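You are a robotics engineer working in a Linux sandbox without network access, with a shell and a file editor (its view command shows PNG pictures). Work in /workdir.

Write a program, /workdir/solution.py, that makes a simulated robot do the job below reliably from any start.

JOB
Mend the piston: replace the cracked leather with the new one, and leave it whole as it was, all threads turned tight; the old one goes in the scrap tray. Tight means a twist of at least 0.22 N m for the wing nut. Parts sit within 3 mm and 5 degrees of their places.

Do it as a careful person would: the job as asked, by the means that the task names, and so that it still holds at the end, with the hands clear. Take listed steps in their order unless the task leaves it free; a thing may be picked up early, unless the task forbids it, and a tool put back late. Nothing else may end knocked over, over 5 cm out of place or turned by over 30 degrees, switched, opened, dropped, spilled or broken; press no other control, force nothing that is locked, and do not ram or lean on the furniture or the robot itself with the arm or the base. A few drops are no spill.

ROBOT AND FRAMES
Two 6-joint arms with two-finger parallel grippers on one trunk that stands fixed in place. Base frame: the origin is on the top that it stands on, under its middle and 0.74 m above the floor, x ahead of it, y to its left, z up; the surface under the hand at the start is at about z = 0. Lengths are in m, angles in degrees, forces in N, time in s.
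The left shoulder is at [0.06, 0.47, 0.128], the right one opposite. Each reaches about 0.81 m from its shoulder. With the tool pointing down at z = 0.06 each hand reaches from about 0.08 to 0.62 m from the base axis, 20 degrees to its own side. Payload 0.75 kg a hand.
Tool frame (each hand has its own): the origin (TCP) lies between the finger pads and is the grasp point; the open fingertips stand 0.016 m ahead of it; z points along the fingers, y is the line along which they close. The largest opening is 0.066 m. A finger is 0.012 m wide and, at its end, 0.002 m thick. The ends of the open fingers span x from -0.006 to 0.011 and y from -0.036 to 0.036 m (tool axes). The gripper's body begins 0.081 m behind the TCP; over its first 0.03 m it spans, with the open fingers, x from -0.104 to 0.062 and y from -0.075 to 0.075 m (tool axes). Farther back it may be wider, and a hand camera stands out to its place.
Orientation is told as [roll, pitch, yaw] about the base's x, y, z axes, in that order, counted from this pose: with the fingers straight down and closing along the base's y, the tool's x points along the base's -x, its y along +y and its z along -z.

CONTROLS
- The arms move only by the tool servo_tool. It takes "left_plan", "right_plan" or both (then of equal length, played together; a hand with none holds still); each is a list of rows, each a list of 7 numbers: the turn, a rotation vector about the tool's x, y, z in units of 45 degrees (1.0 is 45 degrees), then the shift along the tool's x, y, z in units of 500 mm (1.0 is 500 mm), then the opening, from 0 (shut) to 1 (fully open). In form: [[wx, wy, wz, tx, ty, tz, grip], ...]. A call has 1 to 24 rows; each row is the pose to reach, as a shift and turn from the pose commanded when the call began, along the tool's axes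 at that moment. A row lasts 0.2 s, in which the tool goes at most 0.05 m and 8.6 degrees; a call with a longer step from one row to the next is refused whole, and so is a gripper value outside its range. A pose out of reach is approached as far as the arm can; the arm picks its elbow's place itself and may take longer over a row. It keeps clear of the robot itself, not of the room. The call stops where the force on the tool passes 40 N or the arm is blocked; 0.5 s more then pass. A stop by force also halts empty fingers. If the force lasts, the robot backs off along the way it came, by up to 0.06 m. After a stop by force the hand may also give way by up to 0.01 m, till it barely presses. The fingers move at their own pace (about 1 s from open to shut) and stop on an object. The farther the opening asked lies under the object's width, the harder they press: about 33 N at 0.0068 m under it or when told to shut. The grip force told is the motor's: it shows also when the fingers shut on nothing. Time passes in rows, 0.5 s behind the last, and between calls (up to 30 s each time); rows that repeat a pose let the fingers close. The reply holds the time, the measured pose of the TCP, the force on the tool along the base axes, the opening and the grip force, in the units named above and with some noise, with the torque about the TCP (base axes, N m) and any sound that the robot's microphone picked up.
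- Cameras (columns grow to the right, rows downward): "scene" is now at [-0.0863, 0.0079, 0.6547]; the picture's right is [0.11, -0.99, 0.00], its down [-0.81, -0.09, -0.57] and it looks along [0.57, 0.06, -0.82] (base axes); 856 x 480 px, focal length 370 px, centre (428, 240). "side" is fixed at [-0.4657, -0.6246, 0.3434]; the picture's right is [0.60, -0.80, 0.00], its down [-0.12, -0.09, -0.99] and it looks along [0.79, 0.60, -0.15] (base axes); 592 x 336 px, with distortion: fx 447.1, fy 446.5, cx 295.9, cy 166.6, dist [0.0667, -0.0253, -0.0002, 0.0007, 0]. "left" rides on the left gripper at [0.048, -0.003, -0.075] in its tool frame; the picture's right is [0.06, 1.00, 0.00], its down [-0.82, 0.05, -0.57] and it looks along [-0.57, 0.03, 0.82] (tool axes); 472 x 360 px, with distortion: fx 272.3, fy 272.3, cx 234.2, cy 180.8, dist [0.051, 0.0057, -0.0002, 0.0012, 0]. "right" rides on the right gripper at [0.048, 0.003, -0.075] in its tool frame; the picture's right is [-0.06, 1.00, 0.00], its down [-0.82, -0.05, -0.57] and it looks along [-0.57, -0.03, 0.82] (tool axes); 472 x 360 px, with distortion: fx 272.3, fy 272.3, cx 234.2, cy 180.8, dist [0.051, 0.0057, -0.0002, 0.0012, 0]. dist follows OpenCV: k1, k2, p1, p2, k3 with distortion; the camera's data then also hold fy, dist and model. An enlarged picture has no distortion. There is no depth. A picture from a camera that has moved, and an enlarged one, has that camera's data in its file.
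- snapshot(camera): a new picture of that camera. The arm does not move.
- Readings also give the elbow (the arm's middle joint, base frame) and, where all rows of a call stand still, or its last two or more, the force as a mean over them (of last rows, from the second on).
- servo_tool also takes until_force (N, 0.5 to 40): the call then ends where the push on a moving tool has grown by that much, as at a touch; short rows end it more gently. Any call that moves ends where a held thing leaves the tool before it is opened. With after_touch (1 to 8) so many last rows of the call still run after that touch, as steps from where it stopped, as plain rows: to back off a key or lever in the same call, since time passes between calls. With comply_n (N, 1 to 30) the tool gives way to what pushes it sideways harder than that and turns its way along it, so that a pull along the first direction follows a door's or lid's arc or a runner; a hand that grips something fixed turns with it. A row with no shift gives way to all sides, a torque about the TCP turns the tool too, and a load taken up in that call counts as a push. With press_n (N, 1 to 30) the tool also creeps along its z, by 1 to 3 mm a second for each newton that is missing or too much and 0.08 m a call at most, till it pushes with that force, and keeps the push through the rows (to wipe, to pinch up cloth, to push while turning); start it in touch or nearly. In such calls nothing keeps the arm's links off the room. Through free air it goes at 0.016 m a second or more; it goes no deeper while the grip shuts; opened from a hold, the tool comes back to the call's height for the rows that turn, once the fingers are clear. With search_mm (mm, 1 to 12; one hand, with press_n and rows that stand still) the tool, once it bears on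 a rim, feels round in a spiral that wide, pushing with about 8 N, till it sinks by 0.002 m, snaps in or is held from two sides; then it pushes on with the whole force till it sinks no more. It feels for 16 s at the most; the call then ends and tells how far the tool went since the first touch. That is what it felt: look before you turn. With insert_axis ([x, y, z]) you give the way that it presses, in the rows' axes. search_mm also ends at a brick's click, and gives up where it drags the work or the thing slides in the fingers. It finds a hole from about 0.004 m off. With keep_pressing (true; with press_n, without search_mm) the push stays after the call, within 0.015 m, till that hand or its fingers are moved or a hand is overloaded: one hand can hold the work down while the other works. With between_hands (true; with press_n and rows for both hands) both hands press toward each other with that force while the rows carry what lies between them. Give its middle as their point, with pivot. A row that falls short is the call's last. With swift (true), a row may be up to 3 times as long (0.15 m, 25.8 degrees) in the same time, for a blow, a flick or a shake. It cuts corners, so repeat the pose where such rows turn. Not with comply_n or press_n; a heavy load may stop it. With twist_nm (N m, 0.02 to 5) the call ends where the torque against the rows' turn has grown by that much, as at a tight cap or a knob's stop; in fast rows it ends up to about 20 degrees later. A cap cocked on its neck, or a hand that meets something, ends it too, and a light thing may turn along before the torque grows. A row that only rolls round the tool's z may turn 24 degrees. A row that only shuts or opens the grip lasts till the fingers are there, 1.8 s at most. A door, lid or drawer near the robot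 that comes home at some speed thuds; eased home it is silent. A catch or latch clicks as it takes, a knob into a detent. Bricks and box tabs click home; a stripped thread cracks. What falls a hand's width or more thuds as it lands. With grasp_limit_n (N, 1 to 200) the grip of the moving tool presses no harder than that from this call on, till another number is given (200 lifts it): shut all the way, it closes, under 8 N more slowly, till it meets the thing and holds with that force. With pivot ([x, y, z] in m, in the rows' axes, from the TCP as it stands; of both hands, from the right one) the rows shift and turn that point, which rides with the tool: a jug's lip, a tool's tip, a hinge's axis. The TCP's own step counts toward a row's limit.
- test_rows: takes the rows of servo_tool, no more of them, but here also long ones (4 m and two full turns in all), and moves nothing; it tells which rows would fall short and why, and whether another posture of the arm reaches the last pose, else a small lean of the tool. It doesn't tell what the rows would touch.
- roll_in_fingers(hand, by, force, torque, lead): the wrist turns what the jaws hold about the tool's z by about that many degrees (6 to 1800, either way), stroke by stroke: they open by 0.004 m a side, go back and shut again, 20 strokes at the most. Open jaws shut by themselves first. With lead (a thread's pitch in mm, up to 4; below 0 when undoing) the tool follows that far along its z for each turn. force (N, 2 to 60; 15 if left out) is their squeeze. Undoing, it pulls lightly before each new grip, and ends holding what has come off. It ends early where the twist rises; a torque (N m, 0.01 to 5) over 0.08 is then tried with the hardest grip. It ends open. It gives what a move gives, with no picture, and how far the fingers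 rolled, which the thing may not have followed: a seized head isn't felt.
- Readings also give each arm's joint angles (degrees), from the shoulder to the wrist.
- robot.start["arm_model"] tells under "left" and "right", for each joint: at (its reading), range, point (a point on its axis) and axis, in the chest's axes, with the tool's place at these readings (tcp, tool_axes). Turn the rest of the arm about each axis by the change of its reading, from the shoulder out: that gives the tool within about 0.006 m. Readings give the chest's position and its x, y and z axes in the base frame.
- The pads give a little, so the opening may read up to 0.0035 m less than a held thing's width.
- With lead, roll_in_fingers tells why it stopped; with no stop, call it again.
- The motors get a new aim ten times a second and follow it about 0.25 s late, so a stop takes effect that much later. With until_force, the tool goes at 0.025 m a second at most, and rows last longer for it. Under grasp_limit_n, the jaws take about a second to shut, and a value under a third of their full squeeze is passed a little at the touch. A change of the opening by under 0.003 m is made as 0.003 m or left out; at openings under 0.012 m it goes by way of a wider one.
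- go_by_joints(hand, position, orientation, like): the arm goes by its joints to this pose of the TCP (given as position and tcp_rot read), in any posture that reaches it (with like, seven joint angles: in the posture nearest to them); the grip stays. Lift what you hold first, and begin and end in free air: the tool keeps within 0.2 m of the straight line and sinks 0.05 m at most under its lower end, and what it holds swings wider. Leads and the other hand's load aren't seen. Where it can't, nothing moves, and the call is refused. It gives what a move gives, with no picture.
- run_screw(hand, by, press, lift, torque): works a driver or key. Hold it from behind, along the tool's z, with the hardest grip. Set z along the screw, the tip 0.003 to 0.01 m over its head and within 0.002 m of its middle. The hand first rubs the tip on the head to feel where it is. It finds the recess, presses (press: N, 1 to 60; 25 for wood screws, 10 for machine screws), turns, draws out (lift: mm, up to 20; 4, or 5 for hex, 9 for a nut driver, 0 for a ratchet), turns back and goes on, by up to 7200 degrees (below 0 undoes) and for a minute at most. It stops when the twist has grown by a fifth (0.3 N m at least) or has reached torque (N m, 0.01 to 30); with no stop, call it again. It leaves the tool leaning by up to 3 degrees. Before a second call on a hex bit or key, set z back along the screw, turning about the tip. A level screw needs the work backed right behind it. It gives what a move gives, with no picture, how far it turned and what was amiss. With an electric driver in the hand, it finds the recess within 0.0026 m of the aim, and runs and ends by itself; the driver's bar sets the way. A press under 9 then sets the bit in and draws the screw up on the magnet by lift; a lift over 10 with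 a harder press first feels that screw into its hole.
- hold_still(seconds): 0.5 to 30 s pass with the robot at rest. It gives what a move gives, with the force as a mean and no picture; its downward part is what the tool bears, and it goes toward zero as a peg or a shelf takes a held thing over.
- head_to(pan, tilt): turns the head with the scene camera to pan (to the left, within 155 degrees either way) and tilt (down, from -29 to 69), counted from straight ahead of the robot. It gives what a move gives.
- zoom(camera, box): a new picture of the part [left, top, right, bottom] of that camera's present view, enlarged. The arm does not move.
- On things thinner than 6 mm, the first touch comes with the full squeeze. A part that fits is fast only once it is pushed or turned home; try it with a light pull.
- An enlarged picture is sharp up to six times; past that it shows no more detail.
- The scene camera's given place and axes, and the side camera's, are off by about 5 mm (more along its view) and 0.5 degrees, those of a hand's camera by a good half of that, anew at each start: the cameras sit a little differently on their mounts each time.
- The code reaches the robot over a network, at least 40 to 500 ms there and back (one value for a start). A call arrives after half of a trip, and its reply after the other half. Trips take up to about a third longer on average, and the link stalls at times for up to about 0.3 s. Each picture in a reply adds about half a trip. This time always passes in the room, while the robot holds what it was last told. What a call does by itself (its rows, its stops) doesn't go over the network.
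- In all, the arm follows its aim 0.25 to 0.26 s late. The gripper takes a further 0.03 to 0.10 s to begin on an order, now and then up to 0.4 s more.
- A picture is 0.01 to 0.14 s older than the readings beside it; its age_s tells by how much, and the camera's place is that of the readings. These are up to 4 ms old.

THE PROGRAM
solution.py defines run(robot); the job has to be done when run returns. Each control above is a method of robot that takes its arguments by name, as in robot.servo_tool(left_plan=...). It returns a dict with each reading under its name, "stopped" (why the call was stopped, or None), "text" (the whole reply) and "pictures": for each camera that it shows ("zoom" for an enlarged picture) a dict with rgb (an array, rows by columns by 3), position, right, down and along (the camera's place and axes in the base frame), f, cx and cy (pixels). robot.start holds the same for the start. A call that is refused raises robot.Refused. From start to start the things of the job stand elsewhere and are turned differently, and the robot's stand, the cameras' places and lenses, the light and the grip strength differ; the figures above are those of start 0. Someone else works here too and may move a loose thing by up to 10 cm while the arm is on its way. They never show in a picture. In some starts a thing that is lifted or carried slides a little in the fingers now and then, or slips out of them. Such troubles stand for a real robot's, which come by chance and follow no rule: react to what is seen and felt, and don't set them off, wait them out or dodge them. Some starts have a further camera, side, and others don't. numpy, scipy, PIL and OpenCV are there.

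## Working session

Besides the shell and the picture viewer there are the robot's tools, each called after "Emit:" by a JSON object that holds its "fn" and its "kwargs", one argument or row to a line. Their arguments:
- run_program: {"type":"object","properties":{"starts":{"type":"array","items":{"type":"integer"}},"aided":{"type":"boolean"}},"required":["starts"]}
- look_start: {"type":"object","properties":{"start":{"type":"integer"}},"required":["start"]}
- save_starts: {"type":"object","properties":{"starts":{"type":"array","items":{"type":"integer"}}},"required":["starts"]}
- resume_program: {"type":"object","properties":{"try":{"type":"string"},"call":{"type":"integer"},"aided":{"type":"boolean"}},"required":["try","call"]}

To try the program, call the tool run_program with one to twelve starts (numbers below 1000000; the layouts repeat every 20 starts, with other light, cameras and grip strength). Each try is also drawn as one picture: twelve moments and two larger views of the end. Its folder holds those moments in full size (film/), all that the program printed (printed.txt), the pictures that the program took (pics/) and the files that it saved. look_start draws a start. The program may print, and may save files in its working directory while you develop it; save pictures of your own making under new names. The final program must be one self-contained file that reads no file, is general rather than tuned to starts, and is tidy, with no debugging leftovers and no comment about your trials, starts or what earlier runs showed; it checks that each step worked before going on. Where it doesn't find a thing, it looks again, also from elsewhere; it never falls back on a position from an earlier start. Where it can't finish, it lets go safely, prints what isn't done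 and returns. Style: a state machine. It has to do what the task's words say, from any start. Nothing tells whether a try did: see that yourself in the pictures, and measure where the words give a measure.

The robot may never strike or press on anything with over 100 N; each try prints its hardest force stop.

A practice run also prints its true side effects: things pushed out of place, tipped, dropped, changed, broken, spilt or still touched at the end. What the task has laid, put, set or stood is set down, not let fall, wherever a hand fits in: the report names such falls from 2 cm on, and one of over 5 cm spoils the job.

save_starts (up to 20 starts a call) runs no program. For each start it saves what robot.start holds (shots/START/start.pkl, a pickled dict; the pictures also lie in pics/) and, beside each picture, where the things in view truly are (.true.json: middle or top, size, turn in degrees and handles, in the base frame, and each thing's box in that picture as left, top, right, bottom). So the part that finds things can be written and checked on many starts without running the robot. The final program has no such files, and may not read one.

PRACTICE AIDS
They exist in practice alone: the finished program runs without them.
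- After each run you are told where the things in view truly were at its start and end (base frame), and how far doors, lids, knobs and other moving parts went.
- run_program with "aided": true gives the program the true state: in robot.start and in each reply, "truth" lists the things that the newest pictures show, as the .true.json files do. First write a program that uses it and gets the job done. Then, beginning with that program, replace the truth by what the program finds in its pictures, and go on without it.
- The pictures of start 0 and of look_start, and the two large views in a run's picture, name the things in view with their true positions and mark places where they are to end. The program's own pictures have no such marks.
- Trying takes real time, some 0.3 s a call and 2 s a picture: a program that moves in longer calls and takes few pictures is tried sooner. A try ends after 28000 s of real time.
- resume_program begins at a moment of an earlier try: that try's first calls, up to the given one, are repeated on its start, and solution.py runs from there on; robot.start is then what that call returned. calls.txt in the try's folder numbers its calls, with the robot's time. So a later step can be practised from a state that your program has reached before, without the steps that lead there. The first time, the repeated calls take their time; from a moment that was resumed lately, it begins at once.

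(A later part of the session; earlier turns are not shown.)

```bash
cd /workdir/dev; for n in 5 8 10; do echo "== $n"; awk '/no hand can get/{c++} c<1' /workdir/runs/030_start$n/log.txt | grep -E "DROP|TROUBLE|lying|  right|true |LEAF" | tail -7 | sed -E 's/ +/ /g' | cut -c1-150; done; echo == 9; grep -E "DROP|TROUBLE|lying|  right|true iron|shut" /workdir/runs/030_start9/log.txt | awk '/DROP weight/{c=1} /DROP spr/{c=0} c' | sed -E 's/ +/ /g' | cut -c1-150 | head -50
```

```text
== 5
361 true brass spreader [257. 15. 16.] -91.0 112
361 #25 refine LEAFLET [499. 136.6 -0.1] -9.0 0.7
361 #29 lying SPREADER scene [268.9 8. -0.3] [255.2 10.7 20. ] tilt 118 yaw 162 0.65 10s
361 #30 lying SPREADER scene [319.4 -3.9 99.7] [279.6 -4. 128.4] tilt 169 yaw -4 0.55 7s
361 #31 lying SPREADER scene [362.5 -1.9 29.7] [348. -28. 24.6] tilt 125 yaw -76 0.93 4s
361 right left None
361 right right None
== 8
702 true cracked leather [ 192. -184. 109.] 160.0 0
706 true cracked leather [ 220. -164. 57.] 159.0 1
721 true cracked leather [ 222. -162. 13.] 159.0 0
721 #89 refine LEAFLET [474. 88.1 -0.1] 17.9 0.73
743 true new leather [242. 325. 54.] 33.0 0
749 true new leather [301. 154. 152.] 80.0 1
772 true new leather [271. 150. 71.] 83.0 0
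== 10
466 #67 lying CUP scene [282.9 98.1 99.7] [279.6 71.6 110.4] tilt 123 yaw -172 0.36 6s
466 #68 lying CUP scene [357.2 117.8 -0.3] [303.3 112.9 52.4] tilt 104 yaw -71 0.37 5s
466 #69 lying CUP scene [231. 201.4 -0.3] [229.3 221.4 26.7] tilt 63 yaw 0 0.52 7s
466 #70 lying CUP scene [264.9 237.3 -0.3] [258.5 225.8 6.9] tilt 117 yaw 178 0.45 7s
466 #71 lying CUP scene [484.2 101.7 -0.3] [485.7 103.2 5. ] tilt 141 yaw 8 0.94 7s
466 right left None
466 right right None
== 9
342 DROP weight 3 call 151
346 TROUBLE Trouble('the weight has left the left hand') call 151 ['park:1392', 'set_down:1759', 'travel:1142', 'move:317', 'follow:295']
347 shut left [237.3 53.1 146.3] yaw -26 lean 0.3 q6 41 0.0
356 true iron valve weight [184. 204. 7.] -151.0 0
356 #32 lying WEIGHT scene [272.4 4.8 99.7] [298.3 24.3 130. ] tilt 95 yaw 3 0.7 7s
356 #33 lying WEIGHT scene [303.9 5.7 29.7] [281.8 -1.4 66.7] tilt 59 yaw 150 0.7 4s
356 #34 lying WEIGHT scene [322.7 6. -0.3] [292.3 -9. 39.8] tilt 119 yaw -78 0.96 3s
356 right left lean 25 span 40.0 open 63 pinch 2 left 0 merit -15
356 right left lean 25 span 40.0 open 63 pinch 2 left 0 merit -15
391 #35 lying WEIGHT hand [287.2 -15.1 34.8] [295.7 -35.2 38.2] tilt 61 yaw 102 0.0 1s
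391 TROUBLE Trouble('the weight is not where it was') call 169 ['fetch:1421', 'home_in:1656', 'still_there:1673']
404 #40 lying WEIGHT scene [272.4 4.8 99.7] [292.6 23.9 139.3] tilt 94 yaw 12 0.64 7s
404 #41 lying WEIGHT scene [303.9 5.7 29.7] [279.7 10.3 69.8] tilt 118 yaw 32 0.82 4s
404 #42 lying WEIGHT scene [322.7 6. -0.3] [295.7 -9.4 33.3] tilt 119 yaw -80 0.98 3s
404 right left None
404 right right None
404 TROUBLE Trouble('no hand can get at the weight') call 182 ['fetch:1419']
404 #45 lying WEIGHT scene [303.9 5.7 29.7] [284.4 -4.7 63.6] tilt 113 yaw -41 0.78 4s
404 right left lean 35 span 38.5 open 60 pinch 5 left 0 merit -1
404 right left lean 35 span 38.5 open 60 pinch 5 left 0 merit -1
455 #46 lying WEIGHT hand [289.4 -9. 48.9] [276.4 -6.4 67.7] tilt 51 yaw 136 0.67 1s
455 right left lean 15 span 39.9 open 62 pinch 2 left 0 merit -11
465 #47 lying WEIGHT hand [280.2 -10.1 51.3] [272.7 -5.9 70. ] tilt 44 yaw 136 0.57 1s
465 right left lean 15 span 39.8 open 62 pinch -2 left 0 merit -14
475 #48 lying WEIGHT hand [276.2 -9.3 53.1] [274.3 -3.8 69.3] tilt 31 yaw 161 0.81 1s
475 right left lean 5 span 39.9 open 63 pinch 2 left 0 merit -17
487 #49 lying WEIGHT hand [277.6 -5. 51.4] [271. 5.9 73.9] tilt 27 yaw 148 0.69 1s
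487 TROUBLE Trouble('the weight does not keep still') call 201 ['fetch:1421', 'home_in:1662']
499 #54 lying WEIGHT scene [272.4 4.8 99.7] [299.5 24.2 130.6] tilt 78 yaw -177 0.61 7s
499 #55 lying WEIGHT scene [303.9 5.7 29.7] [279. 14. 61.2] tilt 114 yaw 81 0.67 3s
499 #56 lying WEIGHT scene [322.7 6. -0.3] [295.7 -9.5 33.2] tilt 119 yaw -80 0.98 3s
499 right left None
499 right right None
499 TROUBLE Trouble('no hand can get at the weight') call 214 ['fetch:1419']
499 #59 lying WEIGHT scene [303.9 5.7 29.7] [279.2 13.6 60.6] tilt 116 yaw 82 0.69 3s
499 #60 lying WEIGHT scene [272.4 4.8 99.7] [304.6 24.9 123.3] tilt 77 yaw -176 0.62 7s
499 #61 lying WEIGHT scene [322.7 6. -0.3] [304.4 12.5 16.6] tilt 144 yaw 129 0.0 3s
499 #62 lying WEIGHT scene [343.8 5.7 -0.3] [394.1 30.3 -6.4] tilt 96 yaw 1 0.71 6s
499 #63 lying WEIGHT scene [187.2 207.4 -0.3] [187.8 209.5 6.6] tilt 1 yaw -82 0.89 7s
586 shut left [271.8 4.8 98.9] yaw -6 lean 0.0 q6 59 0.0252
```

```bash
cd /workdir/dev; wc -l p*.py; cat p6_job.py
```

```text
  347 p1_arm.py
  247 p2_shapes.py
  113 p3_things.py
  221 p4_see.py
  210 p5_bench.py
  694 p6_job.py
   14 plot.py
 1846 total
from p5_bench import *


# ---------------------------------------------------------------- looking the bench over

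class Lookout:
    """Finds things with the head's camera and enters them on the bench."""

    def __init__(self, robot, bench):
        self.robot, self.bench = robot, bench
        self.fix = Pose()       # from where the camera is told to be to where it is
        self.aim = self.whole = self.first = None

    def face(self, pan, tilt):
        if self.aim != (pan, tilt):
            self.robot.head_to(pan=pan, tilt=tilt)
            self.aim = (pan, tilt)
        self.whole = self.view_of(self.robot.snapshot(camera="scene")["pictures"]["scene"])

    def view_of(self, picture):
        view = View(picture, self.fix * camera_pose(picture))
        view.screens = piston_members(self.bench.piston, self.bench.stacked()) if self.bench.piston else []
        return view

    def close_up(self, centre, radius):
        return self.view_of(zoom(self.robot, "scene", self.whole.pose.into(centre), radius))

    def survey(self, carried):
        """Looks for everything that is not in a hand, from other sides too if something is missing.

        Gives the parts that are not found standing, and those that may have tumbled.
        """
        bench = self.bench
        wanted = None
        for pan, tilt in ((0, 55), (32, 50), (-32, 50), (0, 67)):
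            self.face(pan, tilt)
            if wanted is None and (bench.piston or self.find_piston()):
                self.first = self.first or self.whole
                self.read_stack(carried)
                loose = [part for part in bench.parts if part not in bench.stack + carried]
                fallen = [part for part in loose if (part.pose.tumbled if part.pose else part.last is not None)]
                wanted = [part for part in loose if part not in fallen]
                bench.tray = bench.leaflet = None
            if wanted is not None:
                bench.tray = bench.tray or self.find_tray()
                bench.leaflet = bench.leaflet or self.find_leaflet()
                wanted = self.find_parts(wanted)
                if bench.tray and not wanted:
                    break
        if wanted is None or not bench.tray:
            raise Trouble(f"the {'piston' if wanted is None else 'scrap tray'} is not found")
        return fallen + wanted

    def find_piston(self):
        bench, wide = self.bench, self.close_up([0.27, 0, 0.03], 0.26)
        round_parts = Shape([Raised(solid, at.p[2] / MM) for shape, at in [(ROD, Pose())] + bench.stacked() for solid in shape.solids])
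        for _, guess in matches(wide, round_parts, table_grid(0.06, near=0.1, far=0.5, side=0.36), 0.04, [], 1.5)[:4]:
            view = self.close_up(guess.p + 0.05 * UP, 0.085)
            for _, block in matches(view, BLOCK, turned(guess.moved(rotation=-90 * DEG * UP), 3), 0.012, [(round_parts, guess)])[:1]:
                seen, borne = fit_piston(view, block, bench.stacked(), WIDE)
                if borne.mean() > 0.5:
                    bench.piston = upright([*seen.p[:2], 0], seen.yaw)
                    self.fix = Pose(bench.piston.p - seen.p) * self.fix
                    self.face(*self.aim)
                    return True
        return False

    def read_stack(self, carried):
        """Settles whether a part that went missing is on the rod."""
        bench = self.bench
        lost = [part for part in bench.parts if part not in carried and not part.pose and part.last is not None
                and all(part.seat > under.seat for under in bench.stack)]
        if lost:
            view = self.close_up(bench.on_rod(0.08).p, 0.07)
            view.screens = []
            options = [(bench.stack + extra, height) for extra in [[]] + [[part] for part in lost]
                       for height in (NUT_HEIGHTS if bench.nut in bench.stack + extra else [bench.nut_height])]
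            bench.stack, bench.nut_height = max(options, key=lambda option: support(fit_piston(view, bench.piston, bench.stacked(*option))[1]))
            self.face(*self.aim)

    def find_tray(self):
        for guess in red_patches(self.whole):
            view = self.close_up(guess.p, 0.11)
            for _, pose in matches(view, TRAY, turned(guess, 3), 0.03, view.screens)[:1]:
                pose, borne = refine(view, TRAY, pose, spread_of(10, 1, 0.3, 5), view.screens)
                if borne > 0.35:
                    return upright([*pose.p[:2], 0], pose.yaw)
        return None

    def find_leaflet(self):
        guesses = [pose.moved(rotation=yaw * DEG * UP) for pose in table_grid(0.1, near=0.25, far=0.7) for yaw in range(-45, 46, 3)]
        for score, pose in matches(self.whole, LEAFLET, guesses, 0.07, [])[:1]:
            if score > 0.3:
                return refine(self.whole, LEAFLET, pose, spread_of(20, 1, 0.2, 3), [])[0]
        return None

    def find_parts(self, wanted):
        """Finds these parts, first where they last stood. Gives those that are still missing."""
        missing = [part for part in wanted if not (part.pose and self.confirm(part, part.pose))]
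        for part in missing:
            part.pose = None
        wide = self.close_up([0.25, 0.25 * np.tan(self.aim[0] * DEG), 0], 0.26) if missing else None
        for part in missing:
            found = matches(wide, HUB if part.shape is NUT else part.shape, table_grid(0.06), 0.04, wide.screens, 1.2)
            tried = [other.pose for other in self.bench.parts if other.pose]
            for _, guess in found:
                if len(tried) < 8 and all(norm((guess.p - pose.p)[:2]) > 0.025 for pose in tried):
                    tried.append(guess)
                    if self.confirm(part, guess):
                        break
        return [part for part in missing if not part.pose]

    def confirm(self, part, guess):
        view = self.close_up(guess.p + 0.01 * UP, 0.05)
        pose, borne = find_standing(view, part.shape, [guess], 0.015, view.screens, spread_of(10, 1.5, 1, 5))
        if borne < 0.5 or not self.could_be(part, view, pose):
            return False
        part.seen_at(upright(pose.p, pose.yaw))
        return True

    def could_be(self, part, view, pose):
        """Whether a match is of the right colour, and not one of the other things."""
        bench, middle = self.bench, pose.out(part.shape.middle)
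        others = [bench.on_rod(0.058).p] + [at.out(shape.middle) for shape, at in bench.screens(part)[2:]]
        return (min(norm(middle - other) for other in others) > 0.012
                and (part not in (bench.old, bench.new) or is_orange(view, pose) == (part is bench.new)))

    def likely_spots(self, part):
        """Spots on the table, on the block and on the stack at which a lost part may lie; the likeliest first."""
        bench = self.bench
        self.face(0, 55)
        view, block = self.whole, Obstacle(bench.piston, 0.1, half=(0.04, 0.06))
        pixels = np.vstack([changed_places(self.first, view), view.pixels(bench.on_rod(ROD_TIP).p)])
        known = [other.middle for other in bench.parts if other.pose and other is not part]
        spots = [spot - 0.012 * UP for spot in view.on_level(pixels, 0.012)
                 if block.distance(spot) > -0.005 and bench.clearance(spot[None], part) > -0.02]
        spots += [spot - 0.012 * UP for spot in view.on_level(pixels, 0.042) if block.distance(spot) < 0.01]
        spots = [spot for i, spot in enumerate(spots) if all(norm(spot - other) > 0.02 for other in known + spots[:i])]
        last = bench.piston.p if part.last is None else part.last
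        return sorted(spots + [bench.on_rod(0.1).p], key=lambda spot: norm((spot - last)[:2]))

    def search(self, part, spots, look):
        """Tries these spots for a part that may lie in any way; `look` gives a view of one. Tells whether it is found."""
        fits = []
        for spot in spots:
            view = look(spot + 0.015 * UP, 0.065)
            pose, borne = find_lying(view, part.shape, lying(part.shape, spot), 0.03, view.screens + self.bench.screens(part))
            if borne > 0.6 and self.could_be(part, view, pose):
                fits.append((grounded(view, part.shape, pose), borne))
                if borne > 0.72:
                    break
        if fits:
            self.bench.enter(part, best_fit(fits)[0])
        return bool(fits)


# ---------------------------------------------------------------- the job

class Job:
    """The state machine. Each state is a method that gives the next state, or None at the end."""

    MAX_TROUBLES = 20

    def __init__(self, robot):
        self.left, self.right = self.arms = [Arm(robot, side) for side in ("left", "right")]
        self.bench = Bench([arm.shoulder for arm in self.arms])
        self.lookout = Lookout(robot, self.bench)
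        self.tight = False
        self.troubles = 0

    def run(self):
        state = self.survey
        while state:
            try:
                state = state()
            except Exception as trouble:
                print("Trouble:", trouble)
                self.troubles += 1
                state = self.recover if self.troubles <= self.MAX_TROUBLES else self.give_up
        print("Not done: " + "; ".join(self.undone()) if self.undone() else "The piston is mended.")

    def undone(self):
        bench = self.bench
        items = [f"the {part.name} is not on the piston" for part in bench.mended if part not in bench.stack]
        items += ["the cracked leather is not in the tray"] * (not (bench.tray and bench.in_tray(bench.old.pose)))
        return items + ["the wing nut is not tight"] * (not self.tight)

    # states

    def survey(self):
        for arm in self.arms:
            self.rest(arm)
        lookout = self.lookout
        for part in lookout.survey([arm.load for arm in self.arms if arm.load]):
            part.pose, spots = None, lookout.likely_spots(part)
            if not (lookout.search(part, spots[:10], lookout.close_up) or lookout.search(part, spots[:4], self.peer_at)):
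                self.troubles += self.MAX_TROUBLES // 4
                raise Trouble(f"the {part.name} is not found")
        return self.decide

    def decide(self):
        bench = self.bench
        if any(arm.load for arm in self.arms):
            return self.deliver
        if bench.astray():
            return self.fetch
        if bench.stack != bench.mended[:len(bench.stack)]:
            return self.unscrew if bench.stack[-1] is bench.nut else self.take_off
        if bench.stack != bench.mended or not bench.in_tray(bench.old.pose):
            return self.fetch
        return self.inspect if self.tight else self.tighten

    def deliver(self):
        bench, arm = self.bench, self.carrier()
        if arm.load is bench.old:
            return self.scrap if bench.stance_to_put(arm, self.tray_places()) else self.park
        due = bench.stack + [arm.load] == bench.mended[:len(bench.stack) + 1]
        askew = -arm.held.R[2, 2] < np.cos((4 if arm.load is bench.nut else 8) * DEG)
        crosswise = arm.load is bench.nut and abs(arm.held.R[0, 1]) < np.cos(12 * DEG)
        return self.fit if due and arm is self.left and not (askew or crosswise or arm.misfit) else self.park

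    def unscrew(self):
        bench, arm = self.bench, self.left
        self.tight = False
        self.grip_nut(-60 * DEG)
        for stroke in range(24):
            stopped = self.turn_nut(90 * DEG, 22 * DEG, 0.3 if bench.nut_height > bench.nut.seat + PITCH else 1.0)
            if bench.nut_height > THREAD_TOP + 0.5 * PITCH and self.nut_lifts():
                self.lift_off(bench.nut)
                return self.deliver
            self.regrip_nut(-np.pi * (arm.q[5] > 20 * DEG), look=stroke == 0 or stopped)
        raise Trouble("the wing nut does not come off")

    def take_off(self):
        bench, arm = self.bench, self.left
        part = bench.stack[-1]
        grasp = part.grasp(bench.on_rod(part.seat), self.yaw_at_piston())
        self.over_piston(grasp.yaw)
        arm.jaws(part.opening)
        self.reach(arm, grasp.at_height(ROD_TIP + TIP + 0.004), along=3 * MM)
        self.reach(arm, grasp)
        self.close_on(arm, part, part.width)
        self.lift_off(part)
        return self.deliver

    def park(self):
        bench, arm = self.bench, self.carrier()
        part = arm.load
        self.look_in_hand(arm)
        taker = self.left if part is not bench.old else self.right if arm is self.left else self.left
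        self.set_down(arm, bench.free_spot(arm, taker))
        return self.decide if part.pose else self.survey

    def scrap(self):
        bench, arm = self.bench, self.carrier()
        self.look_in_hand(arm)
        stance = bench.stance_to_put(arm, self.tray_places())
        if not stance:
            raise Trouble("the tray is out of reach")
        place, yaw = bench.tray.inverse() * stance.hand, stance.hand.yaw
        bench.travel(arm, arm.within_reach(pointing_down(upright(bench.tray.p, yaw).out([-0.035, 0, 0.12]), yaw)))
        view = hand_view(arm, bench.tray.p, 0.12)
        guesses = [bench.tray.moved(z * MM * UP, yaw * DEG * UP) for z in (-6, 0, 6) for yaw in (-4, -2, 0, 2, 4)]
        fits = [refine(view, TRAY, pose, spread_of(10, 5, 1, 3), view.screens) for _, pose in matches(view, TRAY, guesses, 0.025, view.screens)[:3]]
        tray, borne = best_fit(fits)
        if borne < 0.35:
            raise Trouble("the tray is not where it was")
        bench.tray = upright(tray.p, tray.yaw)
        self.set_down(arm, bench.tray * place)
        return self.survey

    def fetch(self):
        bench = self.bench
        part = bench.astray() or (bench.mended[len(bench.stack)] if bench.in_tray(bench.old.pose) else bench.old)
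        arms = self.arms[::-1] if part is bench.old and bench.tray.p[1] < 0.05 else self.arms
        arm = next((arm for arm in arms if bench.stance_to_take(arm, part, part.pose)), None)
        if not arm:
            raise Trouble(f"no hand can get at the {part.name}")
        self.make_ready(arm)
        stance = self.home_in(arm, part)
        self.reach(arm, stance.hand, across=1.5 * MM)
        at, part.pose = part.pose, None
        self.close_on(arm, part, stance.span)
        self.take(arm, part, at)
        arm.move(arm.within_reach(arm.pose.moved(HOVER * UP)))
        self.look_in_hand(arm)
        return self.deliver

    def fit(self):
        bench, arm = self.bench, self.left
        part = arm.load
        seat = THREAD_TOP if part is bench.nut else part.seat
        at, arm.misfit = self.lined_up(part), True
        for nudge in ((0, 0), (0, 0), (2, 0), (-2, 0), (0, 2), (0, -2)):
            self.aim_at_rod(at)
            hand = at.moved([*np.array(nudge) * MM, 0]) * arm.held.inverse()
            self.reach(arm, hand.moved((ROD_TIP + 0.006) * UP), across=0.5 * MM, along=2 * MM)
< truncated lines 307-386 >
...           except Exception as trouble:
                    print("Trouble:", trouble)

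    # getting about

    def carrier(self):
        return self.left if self.left.load else self.right

    def rest(self, arm):
        home = pointing_down([arm.shoulder[0] + 0.24, arm.shoulder[1], 0.22])
        if norm(arm.pose.p - home.p) > 0.02:
            self.withdraw(arm)
            if not self.bench.piston and arm.pose.p[0] > home.p[0]:
                home = home.at_height(arm.pose.p[2])
            self.bench.travel(arm, home.at_height(max(home.p[2], 0.3 * (not self.bench.piston))))

    def withdraw(self, arm):
        """Rises straight up, off the rod or from among the things on the table."""
        pose, piston = arm.pose, self.bench.piston
        on_rod = piston and norm((pose.p - piston.p)[:2]) < 0.03
        height = ROD_TIP + TIP + 0.025 if on_rod else 0.065
        if pose.p[2] < height - 0.005:
            arm.move(arm.within_reach(pose.at_height(height)), step=0.012, free=False)

    def make_ready(self, arm):
        """Sends the other arm out of the way and, the first time, calibrates this one."""
        self.rest(self.right if arm is self.left else self.left)
        if not arm.calibrated:
            self.calibrate(arm)

    def reach(self, arm, goal, across=0.8 * MM, along=1.0 * MM):
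        arm.move(goal, step=0.015)
        if not (arm.settle(goal, across, along) or arm.settle(goal, across + MM, along + 1.5 * MM, 4)):
            raise Trouble(f"the {arm.side} hand does not get to its place")

    def yaw_at_piston(self):
        return self.left.bearing(self.bench.piston.p) + 60 * DEG

    def over_piston(self, yaw):
        arm = self.left
        self.make_ready(arm)
        self.bench.travel(arm, arm.within_reach(pointing_down(self.bench.on_rod(OVER_ROD).p, yaw)))
        if arm.grip < 1:
            arm.jaws(OPEN)
        self.sight(arm)

    # looking with the hands' cameras

    def calibrate(self, arm):
        """Learns how the camera sits on the hand, and how the hand truly stands to the piston."""
        piston = self.bench.piston
        arm.jaws(OPEN)
        for back, height in ((0.05, 0.21), (0.09, 0.2), (0.02, 0.22)):
            yaw = arm.bearing(piston.p)
            self.bench.travel(arm, arm.within_reach(pointing_down(upright(piston.p, yaw).out([-back, 0, height]), yaw)))
            arm.mount = arm.read_mount
            shift, borne = fit_fingertips(hand_view(arm, arm.pose.out([0, 0, 0.01]), 0.034), arm.gap)
            if borne > 0.5:
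                arm.mount = arm.mount.moved(shift)
            if self.try_sight(arm, WIDE) and borne > 0.5:
                break
        else:
            raise Trouble(f"the {arm.side} hand's camera does not show the piston")
        self.sight(arm)
        if arm is self.left:
            self.centre_jaws(arm)
        arm.calibrated = True

    def centre_jaws(self, arm):
        """Two sights with only the wrist turned between them tell how the jaws sit on its axis."""
        piston = self.bench.piston
        self.bench.travel(arm, arm.within_reach(pointing_down(self.bench.on_rod(OVER_ROD).p, arm.bearing(piston.p) + 75 * DEG)))
        self.sight(arm)
        first = arm.pose.R
        arm.roll(-150 * DEG)
        error = self.sight(arm)
        slip = np.linalg.lstsq((arm.pose.R - first)[:2, :2], np.c_[error[:2], error[3:5]], rcond=None)[0]
        pose = arm.pose
        arm.jaw = arm.jaw * Pose([*slip[:, 0], 0], turn([*slip[:, 1], 0]))
        arm.correct(arm.pose.error_to(pose))

    def try_sight(self, arm, spread=NEAR):
        """Corrects the arm by a look at the piston. Gives the error that was found, or None."""
        bench = self.bench
        view = hand_view(arm, bench.on_rod(0.06).p, 0.11 if spread is WIDE else 0.075)
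        seen, borne = fit_piston(view, bench.piston, bench.stacked(), spread)
        if len(borne) < 60 or borne.mean() < 0.5:
            return None
        error = view.hand.error_to(bench.piston * seen.inverse() * view.hand)
        arm.correct(error)
        return list(error)

    def sight(self, arm):
        error = self.try_sight(arm) or (self.try_sight(arm, WIDE) and self.try_sight(arm))
        if not error:
            raise Trouble("the piston does not look as it should")
        return np.array(error)

    def peer_at(self, centre, radius):
        """The left hand's view of a place from above."""
        arm = self.left
        self.make_ready(arm)
        above = pointing_down([*centre[:2], max(OVER_ROD, centre[2] + 0.09)], arm.bearing(centre))
        self.bench.travel(arm, arm.within_reach(above))
        if not arm.load:
            arm.jaws(OPEN)
        return hand_view(arm, centre, radius)

    def see_nut(self):
        """The nut's pose on the rod."""
        bench, arm = self.bench, self.left
        view = hand_view(arm, bench.on_rod(0.125).p, 0.036)
        guesses = [pose for z in NUT_HEIGHTS for pose in turned(bench.on_rod(z), 6)]
        fits = [refine(view, NUT, pose, spread_of(0.7, 3, 0.5, 5), view.screens)
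                for _, pose in matches(view, NUT, guesses, 1.5 * MM, view.screens)[:3]]
        pose, borne = best_fit(fits)
        if borne < 0.4:
            raise Trouble("the wing nut is not seen on the rod")
        if abs(pose.p[2] - min(bench.nut_height, THREAD_TOP)) > 1.5 * MM:
            bench.nut_height = float(np.clip(pose.p[2], bench.nut.seat, THREAD_TOP))
        return pose

    def look_in_hand(self, arm):
        view = hand_view(arm, (arm.pose * arm.held).out([0, 0, arm.load.height * 0.6]), arm.load.radius + 0.011)
        held, borne = find_held(view, arm.load.shape, arm.held)
        if borne > 0.4:
            arm.held = held
        return borne > 0.4

    def home_in(self, arm, part):
        """Comes down to just over a part on the table, following it by sight. Gives the stance for the grasp."""
        for _ in range(4):
            stance = self.bench.stance_to_take(arm, part, part.pose)
            if not stance:
                raise Trouble(f"the {arm.side} hand cannot get at the {part.name}")
            arm.jaws(stance.opening)
            self.bench.travel(arm, stance.hand.moved(HOVER * UP), part)
            over = part.top - stance.hand.out(TIP * UP)[2]
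            if self.still_there(arm, part, stance):
                self.reach(arm, stance.hand.moved((over + 0.008) * UP), across=3 * MM, along=3 * MM)
                if self.still_there(arm, part, stance):
                    self.reach(arm, stance.hand.moved((over + 0.003) * UP), across=1.2 * MM, along=2.5 * MM)
                    return stance
                arm.move(arm.within_reach(arm.pose.moved(0.03 * UP)))
        raise Trouble(f"the {part.name} does not keep still")

    def still_there(self, arm, part, stance):
        """Looks at the part and moves the stance with it. False if it is so far off as to need a new stance."""
        before, middle, view = part.pose, part.middle, hand_view(arm, part.middle, 0.055)
        if before.tumbled:
            guesses = [before.moved(z * UP) for z in (-0.012, 0, 0.012)]
            pose, borne = find_lying(view, part.shape, guesses, 0.025, view.screens + self.bench.screens(part))
        else:
            pose, borne = find_standing(view, part.shape, around(before, 0.018, 1), 0.011, view.screens, spread_of(10, 3, 1, 5))
        if borne < 0.5:
            raise Trouble(f"the {part.name} is not where it was")
        if before.tumbled:
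            part.seen_at(pose)
            swing = np.cross(before.R[:, 2], part.pose.R[:, 2])
        else:
            swing = wrap(pose.yaw - before.yaw, np.pi) * (part.shape is NUT) * UP
            part.seen_at(upright(pose.p, before.yaw + swing[2]))
        stance.hand = Pose(part.middle, turn(swing)) * stance.hand.moved(-middle)
        return norm(part.middle - middle) < 0.012 and norm(swing) < 12 * DEG and norm(swing[:2]) < 4 * DEG

    def lined_up(self, part):
        """How the held part is to stand over the rod, so that the arm has it easy."""
        bench, arm = self.bench, self.left
        wish = 90 * DEG if part is bench.nut else 60 * DEG

        def cost(at):
            hand = at.moved(0.13 * UP) * arm.held.inverse()
            spare = min(arm.spare(hand), arm.spare(self.past_rod(at)) + 0.006)
            return abs(arm.roll_at(hand) - wish) + 200 * max(0.0, 0.002 - spare)
        return min(turned(bench.piston, 5, 360), key=cost)

    def past_rod(self, at):
        """The hand's pose from which its camera sees the rod's end behind the held part."""
        hand = at.moved((ROD_TIP + 0.022) * UP) * self.left.held.inverse()
        return hand.moved(turn(hand.yaw * UP) @ [0.031, 0, 0])

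    def aim_at_rod(self, at):
        """Looks at the part in the fingers and at the rod's end, and brings the one over the other."""
        arm, piston = self.left, self.bench.piston
        self.bench.travel(arm, arm.within_reach(self.past_rod(at)))
        if not self.look_in_hand(arm):
            raise Trouble(f"the {arm.load.name} is not seen in the hand")
        view = hand_view(arm, piston.p + ROD_TIP * UP, 0.045)
        for score, seen in matches(view, ROD_END, [piston], 4.5 * MM, view.screens, 1.5):
            if score > 0.3:
                arm.correct(np.r_[piston.p - seen.p, 0, 0, 0])
        arm.move(at.moved((ROD_TIP + 0.018) * UP) * arm.held.inverse())

    # handling

    def close_on(self, arm, part, span):
        arm.jaws(0)
        arm.span, part.last = arm.gap, arm.pose.p
        if abs(arm.gap - span) > max(3.5 * MM, 0.12 * span):
            raise Trouble(f"the fingers have not got the {part.name}")

    def take(self, arm, part, at):
        arm.load, arm.held = part, arm.pose.inverse() * at
        arm.held.p[1], arm.misfit = 0.0, False

    def lift_off(self, part):
        bench, arm = self.bench, self.left
        at = self.nut_in_fingers() if part is bench.nut else bench.on_rod(part.seat)
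        self.take(arm, part, at)
        bench.stack.remove(part)
        if part.seat + part.bore < THREAD_FOOT:
            self.ease_onto_thread(arm, arm.pose.moved((THREAD_FOOT - part.seat - part.bore) * UP))
        for _ in range(5):
            arm.move(upright(bench.on_rod(ROD_TIP + 0.016).p, at.yaw) * arm.held.inverse(), step=0.008)
            self.look_in_hand(arm)
            if (arm.pose * arm.held).p[2] > ROD_TIP + 0.006:
                return
        raise Trouble(f"the {part.name} sticks on the rod")

    def ease_onto_thread(self, arm, hand):
        """Lifts a part over the thread's foot, which it meets with the hand at this pose.

        The foot catches a part that is off centre. The hand then feels round for a side with play, and goes that way.
        """
        foot, side = hand.p[2], np.array([1.0, 0, 0])
        if arm.pose.p[2] < foot - 6 * MM:
            arm.move(hand.moved(-3 * MM * UP), step=0.008)
        for _ in range(16):
            if arm.press(Pose(arm.pose.p + 4.5 * MM * UP, hand.R)) < -2.2 * MM:
                foot, below = max(foot, arm.pose.p[2]), Pose(arm.pose.p - 2 * MM * UP, hand.R)
                for size in np.arange(2, 5, 0.25) * MM:
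                    side = turn(137 * DEG * UP) @ side
                    arm.move(below.moved(size * side), free=False)
                    if (arm.pose.p - below.p) @ side > 0.9 * MM:
                        break
            elif arm.pose.p[2] > foot + 6 * MM:
                return

    def set_down(self, arm, hand):
        """Puts the load on the table or in the tray, where it would be with the hand at this pose."""
        part, place = arm.load, hand * arm.footing
        self.bench.travel(arm, hand.moved(HOVER * UP))
        self.look_in_hand(arm)
        hand = place * arm.footing.inverse()
        self.reach(arm, hand.moved(0.008 * UP), across=2 * MM, along=3 * MM)
        for depth in (0.004, 0.008, 0.012):
            if arm.press(hand.moved(-depth * UP)) > 2.2 * MM:
                break
        else:
            raise Trouble(f"nothing takes the {part.name}'s weight")
        at = arm.pose * arm.footing
        arm.release(min(OPEN, arm.span + 0.016))
        part.seen_at(upright([*at.p[:2], place.p[2]], at.yaw))
        if norm(tilt_left(arm.held)) > 12 * DEG:
            part.pose = None
        arm.move(arm.within_reach(arm.pose.moved(HOVER * UP)))

    def put_aside(self, arm):
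        if arm.load and arm.grips():
            self.set_down(arm, self.bench.free_spot(arm, arm))

    def lower(self, arm):
        """Takes the load straight down until something bears it."""
        while arm.load and arm.grips() and arm.pose.p[2] > 0.01:
            if arm.press(arm.pose.moved(-0.008 * UP)) > 0.004:
                break

    def tray_places(self):
        return [self.bench.tray * Pose([x, 0, TRAY_FLOOR]) for x in (0, -0.012, 0.012)]

    def nut_grasp(self, yaw):
        return self.bench.nut.grasp(self.bench.on_rod(min(self.bench.nut_height, THREAD_TOP)), yaw)

    def grip_nut(self, roll):
        """Takes the nut by its hub, between the wings, with the wrist about at this angle."""
        bench, arm = self.bench, self.left
        wish = arm.bearing(bench.piston.p) + roll
        self.over_piston(wish)
        yaw = wish + wrap(self.see_nut().yaw + 90 * DEG - wish, np.pi)
        bench.travel(arm, arm.within_reach(pointing_down(bench.on_rod(OVER_ROD).p, yaw)))
        self.reach(arm, self.nut_grasp(yaw))
        self.close_on(arm, bench.nut, bench.nut.width)

    def turn_nut(self, until, pace, twist):
        """Turns the nut until the wrist is at this angle, following the thread. Tells whether a twist stopped it."""
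        bench, arm = self.bench, self.left
        before = arm.q[5]
        stopped = arm.roll(until - before, PITCH * (until - before) / (2 * np.pi), pace, twist_nm=twist)
        bench.nut_height = max(bench.nut.seat, bench.nut_height + PITCH * (arm.q[5] - before) / (2 * np.pi))
        return bool(stopped)

    def regrip_nut(self, back, look):
        arm = self.left
        arm.jaws(OPEN)
        arm.roll(back)
        yaw = arm.pose.yaw
        if look:
            wish = yaw - 0.3 * arm.q[5]
            yaw = wish + wrap(self.see_nut().yaw + 90 * DEG - wish, np.pi)
            arm.roll(yaw - arm.pose.yaw)
        arm.settle(self.nut_grasp(yaw), 1.2 * MM, 1.2 * MM)
        self.close_on(arm, self.bench.nut, self.bench.nut.width)

    def nut_lifts(self):
        """Whether the nut is off its thread: it is seen to come along with a light pull."""
        arm = self.left
        held = arm.pose.inverse() * self.nut_in_fingers()
        arm.press(arm.pose.moved(0.007 * UP))
        held, borne = find_held(hand_view(arm, self.bench.on_rod(0.135).p, 0.038), NUT, held)
        return arm.grips() and borne > 0.4 and (arm.pose * held).p[2] > THREAD_TOP + 2.5 * MM

    def nut_in_fingers(self):
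        hand = self.left.pose
        return upright(hand.p - (self.bench.nut.grip + TIP) * UP, hand.yaw + 90 * DEG)


def run(robot):
    Job(robot).run()
```

```bash
cd /workdir/dev; cat p4_see.py
```

```text
from p3_things import *


# ---------------------------------------------------------------- seeing

def zoom(robot, camera, local, radius):
    """An enlarged picture of a ball around a point, given in the camera's frame."""
    plain = robot.start["pictures"][camera]
    size = np.array(plain["rgb"].shape[1::-1])
    half = size / 2 * np.clip(2 * plain["f"] * radius / local[2] / size[1], 1 / 6, 1)
    middle = np.clip(local[:2] / local[2] * plain["f"] + [plain["cx"], plain["cy"]], half, size - half)
    box = np.round(np.r_[middle - half, middle + half]).astype(int)
    return robot.zoom(camera=camera, box=box.tolist())["pictures"]["zoom"]


def hand_view(arm, centre, radius):
    """The hand camera's view of a ball around this point of the bench."""
    picture = zoom(arm.robot, arm.side, (arm.pose * arm.mount).into(centre), radius)
    read_tool = camera_pose(picture) * arm.read_mount.inverse()
    hand = arm.pose * arm.forward(arm.q)[0].moved(arm.rounding).inverse() * read_tool
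    view = View(picture, hand * arm.mount)
    view.hand = hand
    view.screens = [(fingers(arm.gap), hand)] + ([(arm.load.shape, hand * arm.held)] if arm.load else [])
    return view


def nudged(pose, x):
    return pose.moved(x[:3], x[3:6])


def matches(view, shape, guesses, reach, screens, blur=2.0):
    """Slides each guess by up to `reach` on its level to where the picture agrees most; best first."""
    guesses = [guess for guess in guesses if view.scale(guess.p) > 0 and view.shows(view.pixels(guess.p), -40)]
    span = int(reach * np.median([view.scale(guess.p) for guess in guesses])) + 1 if guesses else 0
    found = []
    for guess in guesses:
        edges = placed(shape.outline(guess, view.pose.p, screens), guess)
        if len(edges) > 40:
            score, shift = view.best_shift(edges, span, blur)
            middle = edges[:, :3].mean(0)
            found.append((score, guess.moved(view.on_level(view.pixels(middle) + shift, middle[2]) - middle)))
    return sorted(found, key=lambda match: -match[0])


def refine(view, shape, pose, spread, screens):
    """Fits the shape's pose to the picture. Gives it, and the share of its edges that are borne out."""
    x, borne = np.zeros(6), []
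    for spans in ((5, 4, 3), (3, 2, 2)):
        edges = shape.outline(nudged(pose, x), view.pose.p, screens)
        if len(edges) < 40:
            return pose, 0.0
        x, borne = view.fit(lambda x: placed(edges, nudged(pose, x)), x, spread, spans)
    pixels, normals = view.drawn(placed(edges, nudged(pose, x)))
    return nudged(pose, x), float(evenly(normals)[view.shows(pixels)] @ borne)


def best_fit(fits):
    return max(fits, key=lambda fit: fit[1], default=(None, 0.0))


def spread_of(across, height, tilt, yaw):
    return np.r_[across * MM, across * MM, height * MM, tilt * DEG, tilt * DEG, yaw * DEG]


def turned(pose, step, whole=180):
    return [pose * upright([0, 0, 0], angle * DEG) for angle in np.arange(0, whole, step)]


def around(pose, step, count):
    """Poses on a level grid, `count` steps to each side."""
    steps = np.arange(-count, count + 1) * step
    return [pose.moved([x, y, 0]) for x in steps for y in steps]


def find_standing(view, shape, guesses, reach, screens, spread, tries=3, spin=90):
    """The pose of a round part or of the nut near one of the guesses, and the share of its edges that are borne out.

    The nut may be turned by up to `spin` degrees.
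    """
    spins = [upright([0, 0, 0], angle * DEG) for angle in (range(-spin, spin, 6) if shape is NUT else [0])]
    return best_fit(refine(view, shape, closer, spread, screens)
                    for _, pose in matches(view, HUB if shape is NUT else shape, guesses, reach, screens)[:tries]
                    for _, closer in matches(view, shape, [pose * spin for spin in spins], 3 * MM, screens, 1.5)[:1])


def lying(shape, spot):
    """The shape at a spot, lying in all sorts of ways."""
    poses = []
    for tilt, spin in product(np.linspace(0, np.pi, 11), np.arange(8 if shape is NUT else 1) * np.pi / 8):
        for yaw in np.linspace(0, 2 * np.pi, max(1, round(24 * np.sin(tilt))), endpoint=False):
            R = turn(yaw * UP) @ turn([0, tilt, 0]) @ turn(spin * UP)
            poses.append(Pose(spot - R @ shape.middle - ((shape.skin - shape.middle) @ R[2]).min() * UP, R))
    return poses


def wobbles(view, shape, pose, angle):
    """The pose, and the pose turned a little about the shape's middle, or nearer to the camera or farther."""
    middle = pose.out(shape.middle)
    turns = [turn(sign * angle * axis) for axis in np.eye(3) for sign in (-1, 1)]
    return ([Pose(middle + R @ (pose.p - middle), R @ pose.R) for R in turns]
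            + [pose.moved(share * angle * (middle - view.pose.p)) for share in (0, -0.2, 0.2)])


def find_lying(view, shape, guesses, reach, screens, tries=10):
    """The pose of a part that may lie in any way, near one of the guesses, and the share of its edges that are borne out."""
    fits = []
    for _, pose in matches(view, shape, guesses, reach, [], 3.0)[:tries]:
        for angle, blur in ((8, 3.0), (6, 2.0), (4, 2.0), (3, 1.5)):
            pose = next((pose for _, pose in matches(view, shape, wobbles(view, shape, pose, angle * DEG), 2.5 * MM, screens, blur)), pose)
        fits.append(refine(view, shape, pose, spread_of(10, 10, 8, 8), screens))
    return max(fits, key=lambda fit: (fit[1] - 0.5) * len(shape.outline(fit[0], view.pose.p, screens)), default=(None, 0.0))


def grounded(view, shape, pose):
    """The pose, slid along the line of sight onto the table or the block if it is about level with one."""
    lowest, ray = pose.out(shape.skin)[:, 2].min(), view.pose.p - pose.p
    rise = (0.0 if lowest < 0.015 else 0.03) - lowest
    return pose.moved(ray * rise / ray[2]) if rise > -0.012 else pose


def find_held(view, shape, held):
    """The pose of a part between the fingers, which may have slid, tipped or turned since it was at `held`."""
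    pinch = Pose([0, 0, TIP - 6 * MM])
    guesses = [view.hand * pinch.moved([0, 0, slide * MM], [0, tip * DEG, 0]) * pinch.inverse() * held
               for slide in (-3, -1, 0, 1, 3, 6) for tip in (-16, -8, -3, 0, 3, 8, 16)]
    pose, borne = find_standing(view, shape, guesses, 6 * MM, view.screens[:1], spread_of(3, 3, 3, 6), 10 if shape is CUP else 4, 36)
    return view.hand.inverse() * pose if pose else held, borne


def fit_fingertips(view, gap):
    """Where the camera truly sits on the hand: its shift from where it was thought to."""
    tips = [placed(fingertip_edges(side, gap), view.hand) for side in (-1, 1)]
    lead = np.vstack([np.tile(view.best_shift(tip, 32, 1.5)[1], (len(tip), 1)) for tip in tips])
    edges = np.vstack(tips)
    x, borne = view.fit(lambda x: edges - np.r_[view.hand.R @ x, 0, 0, 0], np.zeros(3), [10 * MM] * 3, (4, 3, 2), lead)
    return x, borne.mean()


def piston_members(piston, stack):
    return [(BLOCK, piston), (ROD, piston)] + [(shape, piston * at) for shape, at in stack]


def piston_edges(view, piston, stack):
    """The edges of the block and of all that stands on it, in the piston's frame."""
    members = piston_members(piston, stack)
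    edges = [placed(shape.outline(at, view.pose.p, members[:i] + members[i + 1:] + view.screens), piston.inverse() * at)
             for i, (shape, at) in enumerate(members)]
    return edges[0], np.vstack(edges[1:])


WIDE, NEAR = spread_of(40, 40, 4, 4), spread_of(4, 4, 0.7, 0.7)


def fit_piston(view, piston, stack, spread=NEAR):
    """The piston's pose as this view has it, and which of its edges are borne out.

    `stack` lists (shape, pose on the piston). WIDE allows for an arm that is not calibrated.
    """
    block, tall = piston_edges(view, piston, stack)
    x, wide = np.zeros(6), spread is WIDE
    if wide:
        tries = [np.r_[share * (view.pose.p - piston.p), yaw * DEG * UP]
                 for yaw in range(-10, 11, 2) for share in (-0.06, -0.03, 0, 0.03, 0.06)]
        found = [view.best_shift(placed(block, nudged(piston, t)), 90) for t in tries]
        best = int(np.argmax([score for score, _ in found]))
        x, _ = view.fit(lambda x: placed(block, nudged(piston, x)), tries[best], spread, (8, 6, 4, 3), found[best][1])
    edges = np.vstack([block, tall])
    shares = np.clip((edges[:, 2:3] - 30 * MM) / (90 * MM), 0, 1)
    _, foot = view.best_shift(placed(block, nudged(piston, x)), 10, 1.5)
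    shear = view.best_shear(placed(edges, nudged(piston, x)), shares, 40 if wide else 14, foot)
    x, borne = view.fit(lambda x: placed(edges, nudged(piston, x)), x, spread, (4, 3, 2, 2), foot + shares * shear)
    return nudged(piston, x), borne


def support(borne):
    """How strongly a picture speaks for a set of edges."""
    return int(borne.sum()) - int((~borne).sum())


def warmth(rgb):
    """How far a colour leans to orange."""
    return np.log((rgb[..., 0] + 8.0) / (rgb[..., 2] + 8.0))


def is_orange(view, cup):
    """Tells the new leather from the old, by its colour against what lies around it."""
    def colours(points):
        u, v = np.clip(np.round(view.pixels(points)), 0, view.size - 1).astype(int).T
        return warmth(view.rgb[v, u])
    around_it = circle(cup.out(CUP.middle), 0.05, 60)[:, :3]
    return np.median(colours(cup.out(CUP.skin))) - np.percentile(colours(around_it), 25) > 0.28


def red_patches(view):
    """Guesses of the tray's pose, from patches of red on the table; largest first."""
    red, green, blue = np.moveaxis(np.log(cv2.blur(view.rgb, (3, 3)) + 8.0), -1, 0)
    redness = (red - green) - 1.3 * np.maximum(green - blue - np.median(green - blue), 0)
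    count, labels, stats, _ = cv2.connectedComponentsWithStats((redness - np.median(red - green) > 0.4).astype(np.uint8))
    guesses = []
    for label in 1 + np.argsort(-stats[1:, cv2.CC_STAT_AREA])[:4]:
        points = view.on_level(np.argwhere(labels == label)[:, ::-1], 0.014)[:, :2]
        middle, sides, _ = cv2.minAreaRect(points.astype(np.float32))
        if 0.05 < min(sides) and max(sides) < 0.22:
            guesses.append(upright([*middle, 0]))
    return guesses


def changed_places(before, view):
    """The pixels of the view at which something small has come or gone since before; the clearest first."""
    grid = np.moveaxis(np.mgrid[0.0:0.7:0.002, -0.5:0.5:0.002], 0, -1)
    grid = np.dstack([grid, np.full(grid.shape[:2], 0.01)])
    maps, shown = [], True
    for one in (before, view):
        pixels = one.pixels(grid).astype(np.float32)
        maps.append(cv2.GaussianBlur(cv2.remap(np.log(one.rgb.astype(np.float32) + 20), pixels, None, cv2.INTER_LINEAR), (0, 0), 1.2))
        shown &= one.shows(pixels, 10)
    change = (maps[1] - maps[0]) * shown[..., None]
    change -= ndimage.median_filter(change[::4, ::4], (11, 11, 1)).repeat(4, 0).repeat(4, 1)[:len(grid)]
    strength = cv2.GaussianBlur(np.linalg.norm(change, axis=-1) * shown, (0, 0), 5)
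    peaks = (strength == ndimage.maximum_filter(strength, 21)) & (strength > 0.1)
    return view.pixels(grid[peaks][np.argsort(-strength[peaks])])
```

```bash
cd /workdir/dev; sed -n 300,392p p6_job.py
```

```text
                break
            arm.move(arm.pose.moved(0.014 * UP), step=0.01)
        else:
            raise Trouble(f"the {part.name} does not go on the rod")
        if part is bench.nut:
            arm.load, bench.nut_height = None, THREAD_TOP
            bench.stack.append(part)
            return self.screw_down
        for _ in range(3):
            if arm.press(hand.moved((seat - 0.004) * UP), step=0.007) < 0.009:
                break
        else:
            raise Trouble(f"the {part.name} sticks on the rod")
        arm.release(part.opening)
        bench.stack.append(part)
        arm.move(arm.pose.at_height(ROD_TIP + TIP + 0.012), step=0.015)
        self.over_piston(arm.pose.yaw)
        return self.decide

    def tighten(self):
        self.grip_nut(60 * DEG)
        return self.screw_down

    def screw_down(self):
        bench, arm = self.bench, self.left
        for stroke in range(26):
            near = bench.nut_height < bench.nut.seat + PITCH
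            if self.turn_nut(-90 * DEG, (11 if near else 22) * DEG, 0.2) or arm.torque[2] > 0.25:
                return self.pull_tight
            self.regrip_nut(np.pi, look=stroke in (1, 13, 19))
        raise Trouble("the wing nut does not seat")

    def pull_tight(self):
        arm, readings = self.left, [0.0]
        while arm.q[5] > -165 * DEG and min(readings[-2:]) < TIGHT:
            arm.roll(0.0 if readings[-1] >= TIGHT else -2.5 * DEG, rest=2)
            readings.append(arm.torque[2])
        self.tight = min(readings[-2:]) >= TIGHT
        arm.slacken()
        arm.release()
        arm.move(arm.within_reach(arm.pose.at_height(OVER_ROD)), step=0.015)
        if not self.tight:
            raise Trouble("the wing nut is not tight yet")
        return self.decide

    def inspect(self):
        bench = self.bench
        self.over_piston(self.yaw_at_piston())
        if self.see_nut().p[2] > bench.nut.seat + 2 * MM:
            print("The wing nut is tight before it is down.")
            self.troubles += 1
            return self.unscrew if self.troubles <= self.MAX_TROUBLES else self.give_up
        self.survey()
        return self.decide if self.undone() else None

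    def recover(self):
        """Gets both hands free and clear of things; a part that is still held stays in the hand."""
        bench = self.bench
        if bench.piston and bench.stack and not self.carrier().load and norm((self.left.pose.p - bench.piston.p)[:2]) < 0.03:
            bench.stack.pop().last = bench.piston.p       # the survey will tell whether it is still there
        for arm in self.arms:
            bench.mishaps.append(arm.pose)
            if arm.load:
                arm.load.last = arm.pose.p
            if arm.grip == 0:
                arm.jaws(0)
                if not (arm.load and arm.grips()):
                    arm.release(min(OPEN, arm.gap + 0.012) if arm.gap > 0.01 else 0.03)
            self.withdraw(arm)
        return self.survey

    def give_up(self):
        """Sets down what is held and takes the hands away. Each step is tried even if the one before failed."""
        for arm in self.arms:
            for step in (self.withdraw, self.put_aside, self.lower, Arm.release, self.rest):
                try:
                    step(arm)
                except Exception as trouble:
                    print("Trouble:", trouble)

    # getting about

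    def carrier(self):
        return self.left if self.left.load else self.right

    def rest(self, arm):
        home = pointing_down([arm.shoulder[0] + 0.24, arm.shoulder[1], 0.22])
        if norm(arm.pose.p - home.p) > 0.02:
            self.withdraw(arm)
            if not self.bench.piston and arm.pose.p[0] > home.p[0]:
                home = home.at_height(arm.pose.p[2])
            self.bench.travel(arm, home.at_height(max(home.p[2], 0.3 * (not self.bench.piston))))
```

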